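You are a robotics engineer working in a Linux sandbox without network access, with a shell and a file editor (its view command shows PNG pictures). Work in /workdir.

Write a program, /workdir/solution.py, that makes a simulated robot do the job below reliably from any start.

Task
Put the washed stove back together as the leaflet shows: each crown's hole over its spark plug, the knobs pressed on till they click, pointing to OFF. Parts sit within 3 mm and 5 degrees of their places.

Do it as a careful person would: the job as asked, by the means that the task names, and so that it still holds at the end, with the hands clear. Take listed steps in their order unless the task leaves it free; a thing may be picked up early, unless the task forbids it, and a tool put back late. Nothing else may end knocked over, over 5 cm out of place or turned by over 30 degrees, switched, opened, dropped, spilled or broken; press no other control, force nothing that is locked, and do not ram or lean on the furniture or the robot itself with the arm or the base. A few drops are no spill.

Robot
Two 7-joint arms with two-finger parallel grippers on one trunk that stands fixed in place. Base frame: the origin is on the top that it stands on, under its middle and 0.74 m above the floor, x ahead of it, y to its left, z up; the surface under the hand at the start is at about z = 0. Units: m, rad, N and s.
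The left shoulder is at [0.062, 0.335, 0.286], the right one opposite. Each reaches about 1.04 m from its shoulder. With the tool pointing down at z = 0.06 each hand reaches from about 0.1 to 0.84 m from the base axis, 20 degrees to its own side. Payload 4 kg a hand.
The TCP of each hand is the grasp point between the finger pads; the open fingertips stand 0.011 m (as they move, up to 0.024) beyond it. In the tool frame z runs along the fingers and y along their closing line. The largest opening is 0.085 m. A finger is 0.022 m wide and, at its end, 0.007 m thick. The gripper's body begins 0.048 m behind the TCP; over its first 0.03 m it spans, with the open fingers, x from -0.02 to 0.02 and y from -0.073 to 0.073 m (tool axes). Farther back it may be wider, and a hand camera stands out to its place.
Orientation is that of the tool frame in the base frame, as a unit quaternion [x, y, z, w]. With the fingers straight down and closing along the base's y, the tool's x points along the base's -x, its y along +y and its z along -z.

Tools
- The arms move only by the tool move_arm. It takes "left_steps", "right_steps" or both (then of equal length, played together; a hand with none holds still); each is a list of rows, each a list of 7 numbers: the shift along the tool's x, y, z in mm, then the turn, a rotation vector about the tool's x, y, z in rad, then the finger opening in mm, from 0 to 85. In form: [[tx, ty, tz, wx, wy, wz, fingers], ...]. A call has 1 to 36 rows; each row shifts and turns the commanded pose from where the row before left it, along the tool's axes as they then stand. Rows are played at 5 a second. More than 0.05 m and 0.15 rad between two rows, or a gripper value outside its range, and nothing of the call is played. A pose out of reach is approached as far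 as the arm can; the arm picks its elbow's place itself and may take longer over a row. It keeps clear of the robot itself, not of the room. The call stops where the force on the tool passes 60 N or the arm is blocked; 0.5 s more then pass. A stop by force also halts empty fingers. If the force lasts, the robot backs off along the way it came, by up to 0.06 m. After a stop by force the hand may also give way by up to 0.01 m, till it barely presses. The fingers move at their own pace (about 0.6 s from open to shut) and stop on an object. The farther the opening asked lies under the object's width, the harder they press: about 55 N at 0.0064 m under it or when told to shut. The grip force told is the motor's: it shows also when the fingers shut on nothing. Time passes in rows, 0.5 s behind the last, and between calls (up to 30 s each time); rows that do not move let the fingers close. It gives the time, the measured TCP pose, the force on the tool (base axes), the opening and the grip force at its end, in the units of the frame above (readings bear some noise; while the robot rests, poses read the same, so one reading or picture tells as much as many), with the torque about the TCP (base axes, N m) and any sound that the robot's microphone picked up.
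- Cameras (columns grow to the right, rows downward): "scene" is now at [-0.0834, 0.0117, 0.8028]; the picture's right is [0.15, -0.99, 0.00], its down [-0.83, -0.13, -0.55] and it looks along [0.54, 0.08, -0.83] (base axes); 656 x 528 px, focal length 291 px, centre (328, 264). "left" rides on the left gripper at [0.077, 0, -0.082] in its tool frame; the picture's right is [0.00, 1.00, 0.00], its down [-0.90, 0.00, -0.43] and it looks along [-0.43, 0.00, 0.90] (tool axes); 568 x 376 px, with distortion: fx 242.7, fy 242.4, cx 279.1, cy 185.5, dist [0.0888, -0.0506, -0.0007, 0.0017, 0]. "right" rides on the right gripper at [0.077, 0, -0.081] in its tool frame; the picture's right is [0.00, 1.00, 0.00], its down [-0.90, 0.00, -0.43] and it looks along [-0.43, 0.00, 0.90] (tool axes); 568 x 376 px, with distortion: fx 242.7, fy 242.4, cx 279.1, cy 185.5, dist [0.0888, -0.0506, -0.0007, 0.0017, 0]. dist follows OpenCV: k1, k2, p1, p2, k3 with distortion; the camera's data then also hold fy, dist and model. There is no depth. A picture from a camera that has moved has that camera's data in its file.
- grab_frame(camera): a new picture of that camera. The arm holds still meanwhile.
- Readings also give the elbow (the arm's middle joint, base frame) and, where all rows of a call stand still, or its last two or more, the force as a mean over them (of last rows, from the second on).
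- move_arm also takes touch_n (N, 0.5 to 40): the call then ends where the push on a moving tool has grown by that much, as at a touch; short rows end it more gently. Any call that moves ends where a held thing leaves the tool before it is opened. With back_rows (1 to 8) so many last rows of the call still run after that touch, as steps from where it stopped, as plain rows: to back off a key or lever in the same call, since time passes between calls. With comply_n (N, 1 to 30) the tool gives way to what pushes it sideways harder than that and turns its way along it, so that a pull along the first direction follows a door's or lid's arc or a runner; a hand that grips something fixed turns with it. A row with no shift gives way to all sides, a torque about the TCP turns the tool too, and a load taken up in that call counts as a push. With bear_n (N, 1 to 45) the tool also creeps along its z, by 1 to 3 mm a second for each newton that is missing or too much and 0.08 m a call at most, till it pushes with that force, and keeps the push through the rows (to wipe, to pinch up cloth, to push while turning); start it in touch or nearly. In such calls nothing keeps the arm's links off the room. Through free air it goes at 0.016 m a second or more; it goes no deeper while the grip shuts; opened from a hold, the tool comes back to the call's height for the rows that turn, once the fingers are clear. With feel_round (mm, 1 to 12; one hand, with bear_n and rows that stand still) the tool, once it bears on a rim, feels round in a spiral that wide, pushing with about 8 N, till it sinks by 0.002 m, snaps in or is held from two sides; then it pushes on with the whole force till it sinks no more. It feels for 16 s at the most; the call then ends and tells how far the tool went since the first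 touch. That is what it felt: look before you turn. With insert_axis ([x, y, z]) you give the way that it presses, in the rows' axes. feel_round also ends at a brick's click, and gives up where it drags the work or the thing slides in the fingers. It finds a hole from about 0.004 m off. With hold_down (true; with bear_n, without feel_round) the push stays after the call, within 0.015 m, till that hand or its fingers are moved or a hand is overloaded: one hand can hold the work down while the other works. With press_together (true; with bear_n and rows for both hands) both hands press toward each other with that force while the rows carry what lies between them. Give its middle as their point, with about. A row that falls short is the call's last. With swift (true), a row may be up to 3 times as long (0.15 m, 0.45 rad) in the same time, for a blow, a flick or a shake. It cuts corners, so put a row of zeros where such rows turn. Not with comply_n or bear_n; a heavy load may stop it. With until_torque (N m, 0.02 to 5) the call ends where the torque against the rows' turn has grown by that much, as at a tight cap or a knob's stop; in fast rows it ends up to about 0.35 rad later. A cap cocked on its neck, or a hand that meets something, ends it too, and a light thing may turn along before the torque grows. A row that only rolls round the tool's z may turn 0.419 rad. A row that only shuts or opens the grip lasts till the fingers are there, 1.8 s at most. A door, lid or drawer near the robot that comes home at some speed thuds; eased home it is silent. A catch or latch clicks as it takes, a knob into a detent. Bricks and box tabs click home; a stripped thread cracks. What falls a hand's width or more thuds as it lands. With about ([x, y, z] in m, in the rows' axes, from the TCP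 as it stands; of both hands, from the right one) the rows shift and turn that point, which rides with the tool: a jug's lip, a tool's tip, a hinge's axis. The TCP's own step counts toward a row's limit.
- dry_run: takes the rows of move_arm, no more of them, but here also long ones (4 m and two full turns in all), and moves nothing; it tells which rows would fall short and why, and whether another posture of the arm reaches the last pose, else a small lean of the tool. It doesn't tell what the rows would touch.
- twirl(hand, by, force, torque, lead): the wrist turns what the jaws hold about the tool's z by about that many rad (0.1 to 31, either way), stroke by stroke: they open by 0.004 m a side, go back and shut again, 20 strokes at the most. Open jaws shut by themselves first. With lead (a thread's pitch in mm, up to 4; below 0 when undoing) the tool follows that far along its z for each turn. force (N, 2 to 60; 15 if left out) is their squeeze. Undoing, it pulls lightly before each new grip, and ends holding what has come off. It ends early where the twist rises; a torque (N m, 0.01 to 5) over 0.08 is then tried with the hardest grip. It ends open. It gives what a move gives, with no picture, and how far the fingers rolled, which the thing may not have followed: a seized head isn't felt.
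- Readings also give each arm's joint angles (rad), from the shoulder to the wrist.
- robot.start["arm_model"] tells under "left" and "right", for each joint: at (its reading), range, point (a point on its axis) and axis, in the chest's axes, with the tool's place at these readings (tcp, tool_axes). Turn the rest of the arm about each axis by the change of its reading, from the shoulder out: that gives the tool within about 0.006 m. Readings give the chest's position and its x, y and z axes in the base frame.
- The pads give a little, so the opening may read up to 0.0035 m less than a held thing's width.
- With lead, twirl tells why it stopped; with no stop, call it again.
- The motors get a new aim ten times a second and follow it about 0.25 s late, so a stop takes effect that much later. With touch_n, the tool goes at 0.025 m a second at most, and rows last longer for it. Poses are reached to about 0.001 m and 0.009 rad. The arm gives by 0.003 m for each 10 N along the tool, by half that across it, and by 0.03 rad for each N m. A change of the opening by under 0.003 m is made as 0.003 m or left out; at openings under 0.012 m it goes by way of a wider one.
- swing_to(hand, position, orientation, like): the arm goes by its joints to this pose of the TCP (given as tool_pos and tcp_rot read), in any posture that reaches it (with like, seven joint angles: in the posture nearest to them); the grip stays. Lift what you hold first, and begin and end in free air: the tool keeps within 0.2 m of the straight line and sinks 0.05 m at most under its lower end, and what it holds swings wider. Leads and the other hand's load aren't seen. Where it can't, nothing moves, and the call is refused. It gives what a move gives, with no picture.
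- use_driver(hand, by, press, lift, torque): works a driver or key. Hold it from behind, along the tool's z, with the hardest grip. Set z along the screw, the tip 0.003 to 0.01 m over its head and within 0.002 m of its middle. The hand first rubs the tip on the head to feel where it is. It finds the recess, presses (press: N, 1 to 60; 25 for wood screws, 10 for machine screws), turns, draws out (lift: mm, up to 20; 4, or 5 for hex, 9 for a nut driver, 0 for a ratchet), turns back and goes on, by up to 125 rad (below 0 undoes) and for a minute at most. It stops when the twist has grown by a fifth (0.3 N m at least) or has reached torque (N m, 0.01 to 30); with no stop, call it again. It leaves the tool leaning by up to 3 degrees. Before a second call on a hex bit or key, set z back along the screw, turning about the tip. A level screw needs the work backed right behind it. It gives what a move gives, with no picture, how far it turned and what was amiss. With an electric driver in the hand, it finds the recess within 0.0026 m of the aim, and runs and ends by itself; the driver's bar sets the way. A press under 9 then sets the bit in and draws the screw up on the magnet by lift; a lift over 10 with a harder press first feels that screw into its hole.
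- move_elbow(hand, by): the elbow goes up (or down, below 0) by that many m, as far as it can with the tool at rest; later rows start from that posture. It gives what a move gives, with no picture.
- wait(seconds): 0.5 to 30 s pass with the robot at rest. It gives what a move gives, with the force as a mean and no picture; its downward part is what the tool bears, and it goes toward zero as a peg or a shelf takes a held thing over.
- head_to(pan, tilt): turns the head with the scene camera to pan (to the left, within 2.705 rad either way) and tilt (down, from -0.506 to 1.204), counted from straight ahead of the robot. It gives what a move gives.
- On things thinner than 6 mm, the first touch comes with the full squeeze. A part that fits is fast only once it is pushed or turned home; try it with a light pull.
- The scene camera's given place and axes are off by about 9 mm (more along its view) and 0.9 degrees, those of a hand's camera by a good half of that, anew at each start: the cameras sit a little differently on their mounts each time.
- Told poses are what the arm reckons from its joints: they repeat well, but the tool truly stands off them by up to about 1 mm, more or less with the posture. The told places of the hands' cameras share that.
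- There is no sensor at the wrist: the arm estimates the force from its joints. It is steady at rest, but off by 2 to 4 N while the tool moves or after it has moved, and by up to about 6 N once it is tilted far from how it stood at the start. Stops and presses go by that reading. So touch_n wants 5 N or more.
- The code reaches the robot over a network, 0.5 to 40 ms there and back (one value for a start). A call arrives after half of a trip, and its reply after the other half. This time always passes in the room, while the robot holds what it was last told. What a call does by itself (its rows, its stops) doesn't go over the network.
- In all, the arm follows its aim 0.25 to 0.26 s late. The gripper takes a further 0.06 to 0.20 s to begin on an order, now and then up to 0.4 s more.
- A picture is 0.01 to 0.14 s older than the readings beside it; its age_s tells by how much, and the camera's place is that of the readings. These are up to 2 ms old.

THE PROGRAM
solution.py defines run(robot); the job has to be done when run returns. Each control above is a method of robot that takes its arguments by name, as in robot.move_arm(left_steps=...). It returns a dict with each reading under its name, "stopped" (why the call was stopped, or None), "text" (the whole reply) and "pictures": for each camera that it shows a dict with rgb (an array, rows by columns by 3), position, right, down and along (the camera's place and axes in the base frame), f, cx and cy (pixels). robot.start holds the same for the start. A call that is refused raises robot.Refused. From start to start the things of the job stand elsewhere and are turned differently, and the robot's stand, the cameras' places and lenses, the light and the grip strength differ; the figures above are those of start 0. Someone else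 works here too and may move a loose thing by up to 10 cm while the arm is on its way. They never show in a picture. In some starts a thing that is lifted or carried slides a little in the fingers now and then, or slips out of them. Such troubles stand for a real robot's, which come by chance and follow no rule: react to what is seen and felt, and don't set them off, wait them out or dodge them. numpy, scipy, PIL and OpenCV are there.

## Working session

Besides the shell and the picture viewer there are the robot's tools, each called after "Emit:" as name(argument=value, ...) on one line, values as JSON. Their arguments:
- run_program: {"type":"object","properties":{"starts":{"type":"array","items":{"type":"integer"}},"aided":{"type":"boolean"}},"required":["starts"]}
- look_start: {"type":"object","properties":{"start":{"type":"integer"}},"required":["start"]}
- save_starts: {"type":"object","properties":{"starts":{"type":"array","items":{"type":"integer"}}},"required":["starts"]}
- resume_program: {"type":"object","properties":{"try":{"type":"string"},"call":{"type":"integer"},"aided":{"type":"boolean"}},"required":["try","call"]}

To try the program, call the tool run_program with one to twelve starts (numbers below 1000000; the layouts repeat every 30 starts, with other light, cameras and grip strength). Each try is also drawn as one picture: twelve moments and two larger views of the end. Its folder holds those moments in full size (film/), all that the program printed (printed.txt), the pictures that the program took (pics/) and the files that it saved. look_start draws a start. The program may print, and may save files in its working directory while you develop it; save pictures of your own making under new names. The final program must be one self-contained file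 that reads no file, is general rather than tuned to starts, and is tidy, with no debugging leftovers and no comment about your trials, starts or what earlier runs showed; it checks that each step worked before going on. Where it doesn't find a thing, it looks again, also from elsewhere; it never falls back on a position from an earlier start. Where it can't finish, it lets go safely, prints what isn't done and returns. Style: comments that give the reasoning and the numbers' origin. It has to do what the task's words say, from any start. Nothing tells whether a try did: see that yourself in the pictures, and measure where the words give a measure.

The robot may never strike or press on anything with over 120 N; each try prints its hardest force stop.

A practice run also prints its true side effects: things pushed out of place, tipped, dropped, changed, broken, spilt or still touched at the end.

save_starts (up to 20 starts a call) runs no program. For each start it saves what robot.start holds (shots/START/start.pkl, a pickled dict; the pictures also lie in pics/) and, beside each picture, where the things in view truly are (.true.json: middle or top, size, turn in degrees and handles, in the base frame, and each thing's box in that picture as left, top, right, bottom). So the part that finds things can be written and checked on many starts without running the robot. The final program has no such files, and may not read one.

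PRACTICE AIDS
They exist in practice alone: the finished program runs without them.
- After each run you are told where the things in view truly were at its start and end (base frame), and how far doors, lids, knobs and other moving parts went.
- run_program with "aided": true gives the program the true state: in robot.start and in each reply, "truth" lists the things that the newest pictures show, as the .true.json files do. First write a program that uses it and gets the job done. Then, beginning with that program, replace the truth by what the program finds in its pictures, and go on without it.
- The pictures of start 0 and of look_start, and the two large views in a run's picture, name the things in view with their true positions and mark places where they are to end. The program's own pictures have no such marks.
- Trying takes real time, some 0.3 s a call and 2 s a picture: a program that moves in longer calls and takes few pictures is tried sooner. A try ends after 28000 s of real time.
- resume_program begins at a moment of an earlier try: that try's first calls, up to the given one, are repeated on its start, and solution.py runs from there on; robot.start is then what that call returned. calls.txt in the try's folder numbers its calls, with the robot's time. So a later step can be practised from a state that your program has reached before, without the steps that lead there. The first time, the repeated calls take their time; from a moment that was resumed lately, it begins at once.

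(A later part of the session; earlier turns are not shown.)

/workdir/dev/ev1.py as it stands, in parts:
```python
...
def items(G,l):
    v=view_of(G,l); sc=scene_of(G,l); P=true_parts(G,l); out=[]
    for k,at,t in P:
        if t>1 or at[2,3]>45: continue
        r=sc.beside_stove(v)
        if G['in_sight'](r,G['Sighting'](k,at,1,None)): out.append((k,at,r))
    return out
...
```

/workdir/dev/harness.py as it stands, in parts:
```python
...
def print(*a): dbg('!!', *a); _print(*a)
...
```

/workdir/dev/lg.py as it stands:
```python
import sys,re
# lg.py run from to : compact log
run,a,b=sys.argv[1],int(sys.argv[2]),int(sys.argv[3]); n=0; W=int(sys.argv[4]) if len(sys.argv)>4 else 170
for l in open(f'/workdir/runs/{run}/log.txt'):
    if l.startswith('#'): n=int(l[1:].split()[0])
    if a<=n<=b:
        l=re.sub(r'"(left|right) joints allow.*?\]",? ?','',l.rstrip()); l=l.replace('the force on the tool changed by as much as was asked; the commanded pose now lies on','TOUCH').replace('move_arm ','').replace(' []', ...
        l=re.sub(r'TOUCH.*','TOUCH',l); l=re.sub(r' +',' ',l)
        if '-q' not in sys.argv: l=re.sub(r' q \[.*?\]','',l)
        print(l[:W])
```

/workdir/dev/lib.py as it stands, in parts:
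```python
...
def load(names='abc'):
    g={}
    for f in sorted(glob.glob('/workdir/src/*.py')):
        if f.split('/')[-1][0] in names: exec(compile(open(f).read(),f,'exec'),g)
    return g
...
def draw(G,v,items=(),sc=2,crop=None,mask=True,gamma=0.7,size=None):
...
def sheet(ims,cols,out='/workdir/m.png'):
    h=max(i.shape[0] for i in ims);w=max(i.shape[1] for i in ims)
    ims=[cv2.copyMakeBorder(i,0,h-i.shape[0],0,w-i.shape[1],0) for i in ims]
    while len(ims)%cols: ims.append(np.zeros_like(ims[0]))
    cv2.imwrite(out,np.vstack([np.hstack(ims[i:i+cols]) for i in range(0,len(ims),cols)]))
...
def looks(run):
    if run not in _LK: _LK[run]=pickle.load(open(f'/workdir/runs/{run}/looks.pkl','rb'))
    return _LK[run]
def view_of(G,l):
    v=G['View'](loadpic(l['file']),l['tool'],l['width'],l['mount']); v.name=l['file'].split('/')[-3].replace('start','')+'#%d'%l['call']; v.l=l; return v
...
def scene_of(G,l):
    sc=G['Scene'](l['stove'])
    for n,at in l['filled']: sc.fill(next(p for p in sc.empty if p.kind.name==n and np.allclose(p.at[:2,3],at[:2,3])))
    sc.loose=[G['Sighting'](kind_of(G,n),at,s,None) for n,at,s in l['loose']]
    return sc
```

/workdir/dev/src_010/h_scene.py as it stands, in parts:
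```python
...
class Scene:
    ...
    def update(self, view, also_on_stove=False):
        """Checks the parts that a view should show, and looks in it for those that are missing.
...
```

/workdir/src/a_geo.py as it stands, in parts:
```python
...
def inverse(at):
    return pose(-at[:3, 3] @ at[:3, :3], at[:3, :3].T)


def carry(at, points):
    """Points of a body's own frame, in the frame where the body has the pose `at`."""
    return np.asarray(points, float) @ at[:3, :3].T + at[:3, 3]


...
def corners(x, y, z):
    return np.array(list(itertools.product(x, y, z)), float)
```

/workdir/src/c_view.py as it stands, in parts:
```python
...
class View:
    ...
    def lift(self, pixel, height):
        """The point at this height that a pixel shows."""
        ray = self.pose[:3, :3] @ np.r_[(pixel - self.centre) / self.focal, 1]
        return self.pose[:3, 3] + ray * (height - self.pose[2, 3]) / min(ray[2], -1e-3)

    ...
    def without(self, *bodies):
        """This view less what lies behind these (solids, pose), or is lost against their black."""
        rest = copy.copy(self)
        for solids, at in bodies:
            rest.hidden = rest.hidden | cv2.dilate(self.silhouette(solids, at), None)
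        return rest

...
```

```bash
cd /workdir/dev; python3 - <<'E'
from lib import *
for run in ('010_start1','010_start28','010_start8'):
    for l in looks(run):
        if l['stack'][0]=='install' and l['kind']=='knob' or l is looks(run)[-1]:
            print(run,l['call'],l['pitch'],[(t['centre'],t['size'],t['yaw'],t['tilt']) for t in l['truth'] if 'knob' in t['name'] and t['centre'][2]>0.05])
print([t for t in l['truth'] if 'knob' in t['name']][0])
E
tail -30 ../runs/010_start1/printed.txt; python3 lg.py 010_start1 212 222 200
```

```text
010_start1 221 -32 [([0.29, 0.145, 0.08], [0.036, 0.036, 0.027], -179.0, 0)]
010_start1 236 0 [([0.279, 0.21, 0.082], [0.036, 0.036, 0.027], -89.0, 0)]
010_start1 259 -8 [([0.279, 0.21, 0.082], [0.036, 0.036, 0.027], -89.0, 0), ([0.283, -0.043, 0.082], [0.036, 0.036, 0.027], -90.0, 0)]
010_start1 275 0 [([0.279, 0.21, 0.082], [0.036, 0.036, 0.027], -89.0, 0), ([0.283, -0.043, 0.082], [0.036, 0.036, 0.027], -90.0, 0), ([0.281, 0.078, 0.082], [0.036, 0.036, 0.027], -89.0, 0)]
010_start1 284 None [([0.279, 0.21, 0.082], [0.036, 0.036, 0.027], -89.0, 0), ([0.283, -0.043, 0.082], [0.036, 0.036, 0.027], -90.0, 0), ([0.281, 0.078, 0.082], [0.036, 0.036, 0.027], -89.0, 0)]
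010_start28 202 -32 [([0.222, 0.059, 0.08], [0.036, 0.036, 0.027], 15.0, 0)]
010_start28 221 0 [([0.211, -0.002, 0.082], [0.036, 0.036, 0.027], -91.0, 0)]
010_start28 234 -32 [([0.211, -0.002, 0.082], [0.036, 0.036, 0.027], -91.0, 0), ([0.221, 0.06, 0.08], [0.036, 0.036, 0.027], 165.0, 0)]
010_start28 250 0 [([0.211, -0.002, 0.082], [0.036, 0.036, 0.027], -91.0, 0), ([0.212, 0.119, 0.082], [0.036, 0.036, 0.027], -90.0, 0)]
010_start28 267 0 [([0.211, -0.002, 0.082], [0.036, 0.036, 0.027], -91.0, 0), ([0.212, 0.251, 0.082], [0.036, 0.036, 0.027], -90.0, 0), ([0.212, 0.119, 0.082], [0.036, 0.036, 0.027], -90.0, 0)]
010_start28 276 None [([0.211, -0.002, 0.082], [0.036, 0.036, 0.027], -91.0, 0), ([0.212, 0.251, 0.082], [0.036, 0.036, 0.027], -90.0, 0), ([0.212, 0.119, 0.082], [0.036, 0.036, 0.027], -90.0, 0)]
010_start8 199 -32 [([0.276, 0.152, 0.08], [0.036, 0.036, 0.027], 177.0, 0)]
010_start8 223 0 [([0.261, 0.086, 0.082], [0.036, 0.036, 0.027], -93.0, 0)]
010_start8 239 -16 [([0.261, 0.086, 0.082], [0.036, 0.036, 0.027], -93.0, 0), ([0.254, -0.035, 0.082], [0.036, 0.036, 0.027], -93.0, 0)]
010_start8 256 0 [([0.261, 0.086, 0.082], [0.036, 0.036, 0.027], -93.0, 0), ([0.269, 0.217, 0.082], [0.036, 0.036, 0.027], -93.0, 0), ([0.254, -0.035, 0.082], [0.036, 0.036, 0.027], -93.0, 0)]
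010_start8 265 None [([0.261, 0.086, 0.082], [0.036, 0.036, 0.027], -93.0, 0), ([0.269, 0.217, 0.082], [0.036, 0.036, 0.027], -93.0, 0), ([0.254, -0.035, 0.082], [0.036, 0.036, 0.027], -93.0, 0)]
{'name': 'stove knob', 'centre': [0.261, 0.086, 0.082], 'size': [0.036, 0.036, 0.027], 'yaw': -93.0, 'tilt': 0, 'foot_top_z': [0.068, 0.095]}
ring: it slipped out of the fingers
small trivet: it slipped out of the fingers
knob: the two looks at it disagree
not done: []
#212 l t334.2 n2 [153.6 385.7 70.4] F [-1.2, 0.8, 1.7] w 48.5
#213 pic left
 MEASURE knob 2 [150.0 386.1 -0.0 h-71.0 t0.0] s0.90 n144 ERR [-0. 0.1 -0.5] dh -1.0 tilt 0.0/0
#214 l t336.4 n8 {'touch_n': 10} [153.9 386. 36.3] F [0.7, 2.4, 1.6] w 48.5
#215 l t338.4 n2 [154. 386. 36.3] F [-0.2, 1.6, 1.9] w 34.0
#216 l t342.9 n20 [293.4 143.1 130.3] F [-0.7, 1.9, 1.2] w 34.0
#217 pic left
 INHAND knob (-0.9 0.9 1.4 | -0.4 0.3 0.8) s0.97 n34 ERR [-0.4 0.8 -0. ] dh -1.1 tilt 1.0/1
 STOVE (0.1 0.6 0.3 | -0.0 0.1 -0.5) s0.91 n50
#218 l t347.6 n22 {'touch_n': 8} [294.7 144.8 102.6] F [-0.8, 2.5, 3.0] w 34.0 ["stopped in row 20 (left hand): TOUCH
#219 l t348.7 n2 [294.7 144.9 102.5] F [-0.8, 2.4, 2.4] w 47.9
#220 l t350.0 n4 [294.9 144.8 152.2] F [0.8, 1.4, 0.6] w 47.9
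 SET knob (-0.5 1.3 1.7 | 0.0 0.4 -0.9) click False
#221 pic left
 PLAN knob 100 c0.4 left pitch 0 w12.5 roll -50->31 goal [278.3 208.9 68.0 h0.9 t0.1]
#222 l t353.2 n13 [288. 142.3 177.3] F [-1.1, 0.6, -0.1] w 85.1
```

```bash
cd /workdir/dev; cat > v5.py <<'E'
from lib import *
G=load('abcdefghi'); globals().update({k:v for k,v in G.items() if k not in('load','look')})
ims=[]
for run,calls in (('010_start7',(18,35,-1,-3)),):
    L=looks(run)
    for c in calls:
        l=L[c] if c<0 else next(m for m in L if m['call']>=c)
        v=view_of(G,l); sc=scene_of(G,l); r=v.without(([corners((-165,100),(-200,225),[0])],sc.stove)); ims.append(draw(G,r,sc=1.35,gamma=.8))
sheet(ims,2)
E
python3 v5.py
```

```text
(no output)
```

View /workdir/m.png

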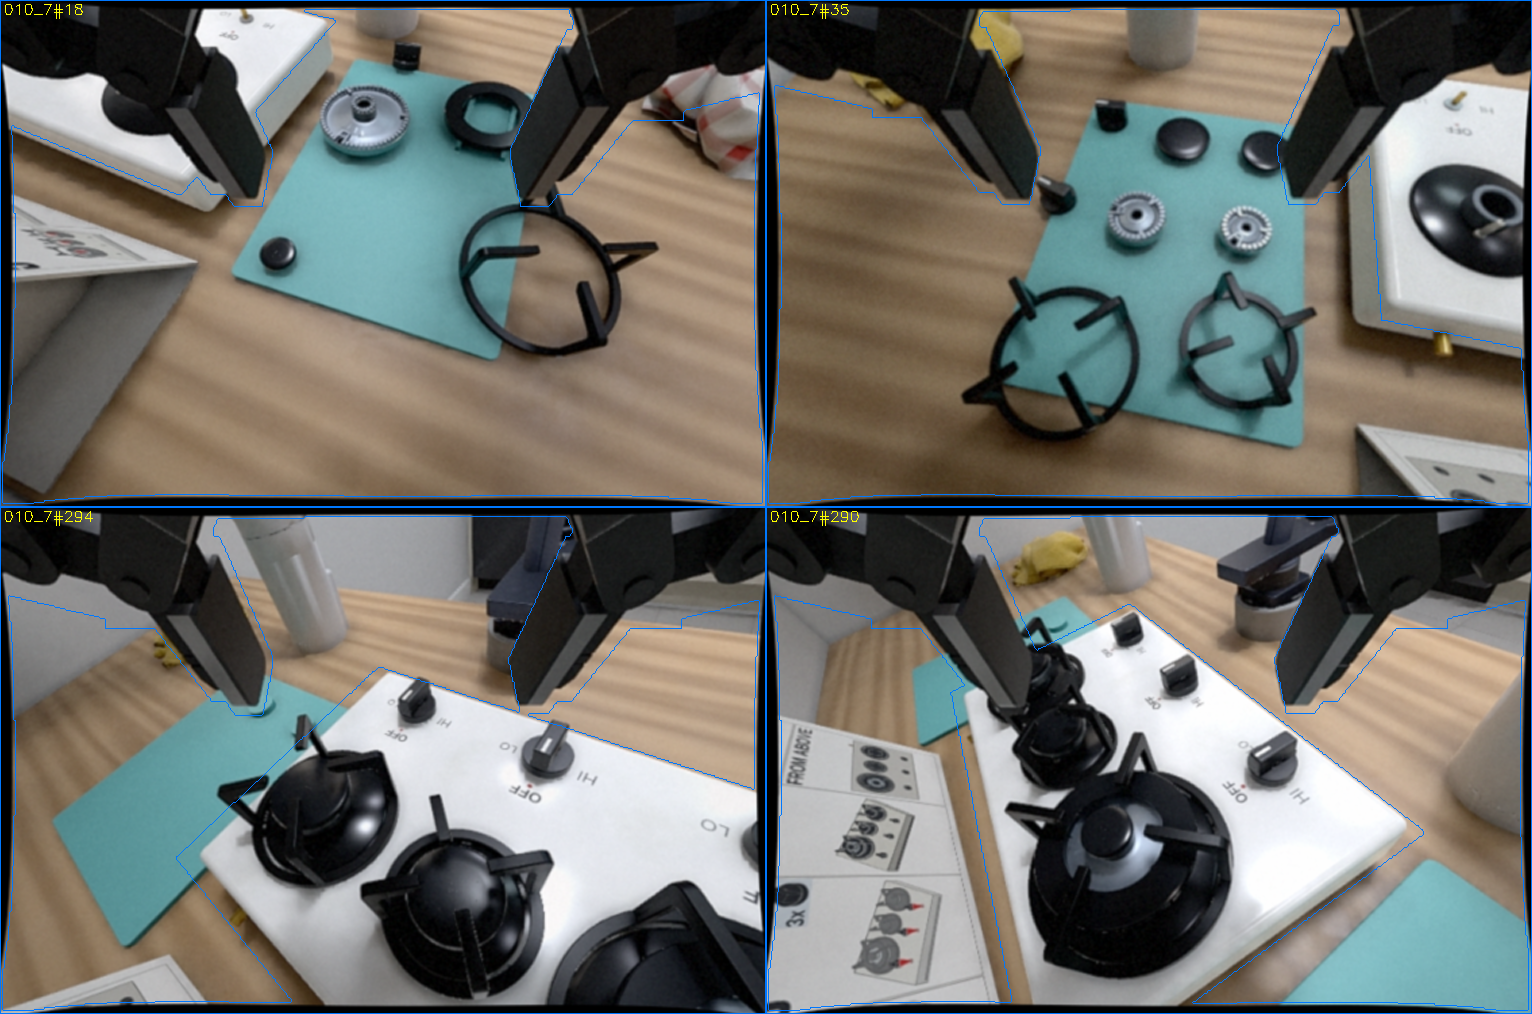

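```bash
cd /workdir/dev; python3 - <<'E'
from lib import *
G=load('abcdefghi'); globals().update({k:v for k,v in G.items() if k not in('load','look')})
L=looks('010_start7'); T={t['name']:t for l in L for t in l['truth']}
for n,t in T.items(): print(n,t['size'],t['centre'],t.get('foot_top_z'))
l=L[-1]; v=view_of(G,l); 
for px in ((203,853),(383,668)):
    p=np.array([568-1-px[0]/1.35,376-1-(px[1]-507)/1.35]); print(carry(inverse(l['stove']),v.lift(p,64.7)))
l=L[-3]; v=view_of(G,l); 
for px in ((1410,828),(1128,608),(963,700)):
    p=np.array([568-1-(px[0]-766)/1.35,376-1-(px[1]-507)/1.35]); print(carry(inverse(l['stove']),v.lift(p,62)))
E
cat t12.py
```

```text
table stove [0.41, 0.276, 0.09] [0.311, 0.093, 0.045] [0.0, 0.09]
stove ring [0.106, 0.106, 0.008] [0.351, 0.211, 0.099] [0.095, 0.103]
large stove crown [0.1, 0.1, 0.038] [0.352, 0.21, 0.092] [0.073, 0.111]
centre stove cap [0.033, 0.033, 0.006] [0.352, 0.211, 0.112] [0.109, 0.115]
large trivet [0.146, 0.146, 0.058] [0.351, 0.211, 0.095] [0.066, 0.124]
small stove crown [0.047, 0.047, 0.022] [0.343, 0.079, 0.084] [0.073, 0.095]
small stove cap [0.054, 0.054, 0.006] [0.344, 0.08, 0.096] [0.093, 0.099]
small trivet [0.096, 0.096, 0.058] [0.342, 0.08, 0.095] [0.066, 0.124]
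medium stove crown [0.055, 0.055, 0.024] [0.334, -0.041, 0.085] [0.073, 0.097]
medium stove cap [0.06, 0.06, 0.006] [0.334, -0.042, 0.098] [0.095, 0.101]
medium trivet [0.12, 0.12, 0.058] [0.333, -0.042, 0.095] [0.066, 0.124]
stove knob [0.036, 0.036, 0.027] [0.206, -0.032, 0.082] [0.068, 0.095]
stove leaflet [0.42, 0.193, 0.265] [0.59, 0.09, 0.133] [0.0, 0.265]
# planner over all layouts from truth
from lib import *
G=load('abcdefghi'); globals().update({k:v for k,v in G.items() if not k.startswith('__')})
class Rb: pass
for s in map(int,sys.argv[1:]):
    rb=Rb(); rb.start=pickle.load(open(f'../shots/{s}/start.pkl','rb'))
    T={}
    for c in('scene','left','right'):
        for t in json.load(open(f'../shots/{s}/pics/000_{c}.true.json'))['things']: T[t['name'],tuple(t['centre'])]=t
    T=list(T.values()); st=[t for t in T if t['name']=='table stove'][0]
    job=Job(rb); job.scene=sc=Scene(pose(np.r_[st['centre'][:2],0.0647]*1000,turn(Z*(st['yaw']+90)*DEG))@pose((31.1,-12.7,0)))
    for t in T:
        for k in KINDS:
            if k.name==t['name'].replace('stove ',''):
                sc.loose.append(Sighting(k,pose(np.array(t['centre'])*1000-Z*k.height/2,turn(Z*DEG*(t['yaw']+(90 if k is KNOB else 45 if 'trivet' in k.name else 0)))),1,None))
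    terr=sc.terrain(); mid=carry(sc.stove,(-45,5,0))
    out=[str([sum(job.is_free(a,a.aimed(mid,260,*an),terr) for an in ((0, 0, 70), (-22, 0, 35), (0, 18, 0), (0, -18, 0), (-22, 0, -35), (0, 0, -70))) for a in job.arms])]; t0=time.time()
    while sc.empty:
        k=sc.empty[0].kind
        if not sc.known(k): out.append('unseen'); break
        part=job.locate(k)
        try: p=job.choose(part,job.arms)[0]
        except Setback as e: out.append(f'{k.name} FAIL {part.pose[:3,3]}'); sc.fill(sc.empty[0]); sc.forget(part); continue
        out.append(f"{k.name[0]}{k.name.split()[-1][:2]}:{p.arm.name[0]}{p.hold.pitch or ''}/{p.cost:.0f}"+('' if p.goal.place else '>')+('e' if p.hold.width==34 else ''))
        sc.forget(part)
        if p.goal.place: sc.fill(p.goal.place)
        else: sc.loose.append(Sighting(k,p.goal.pose,1,None))
    print(s,*out,f'{time.time()-t0:.0f}s')Traceback (most recent call last):
  File "<stdin>", line 4, in <module>
KeyError: 'size'
```

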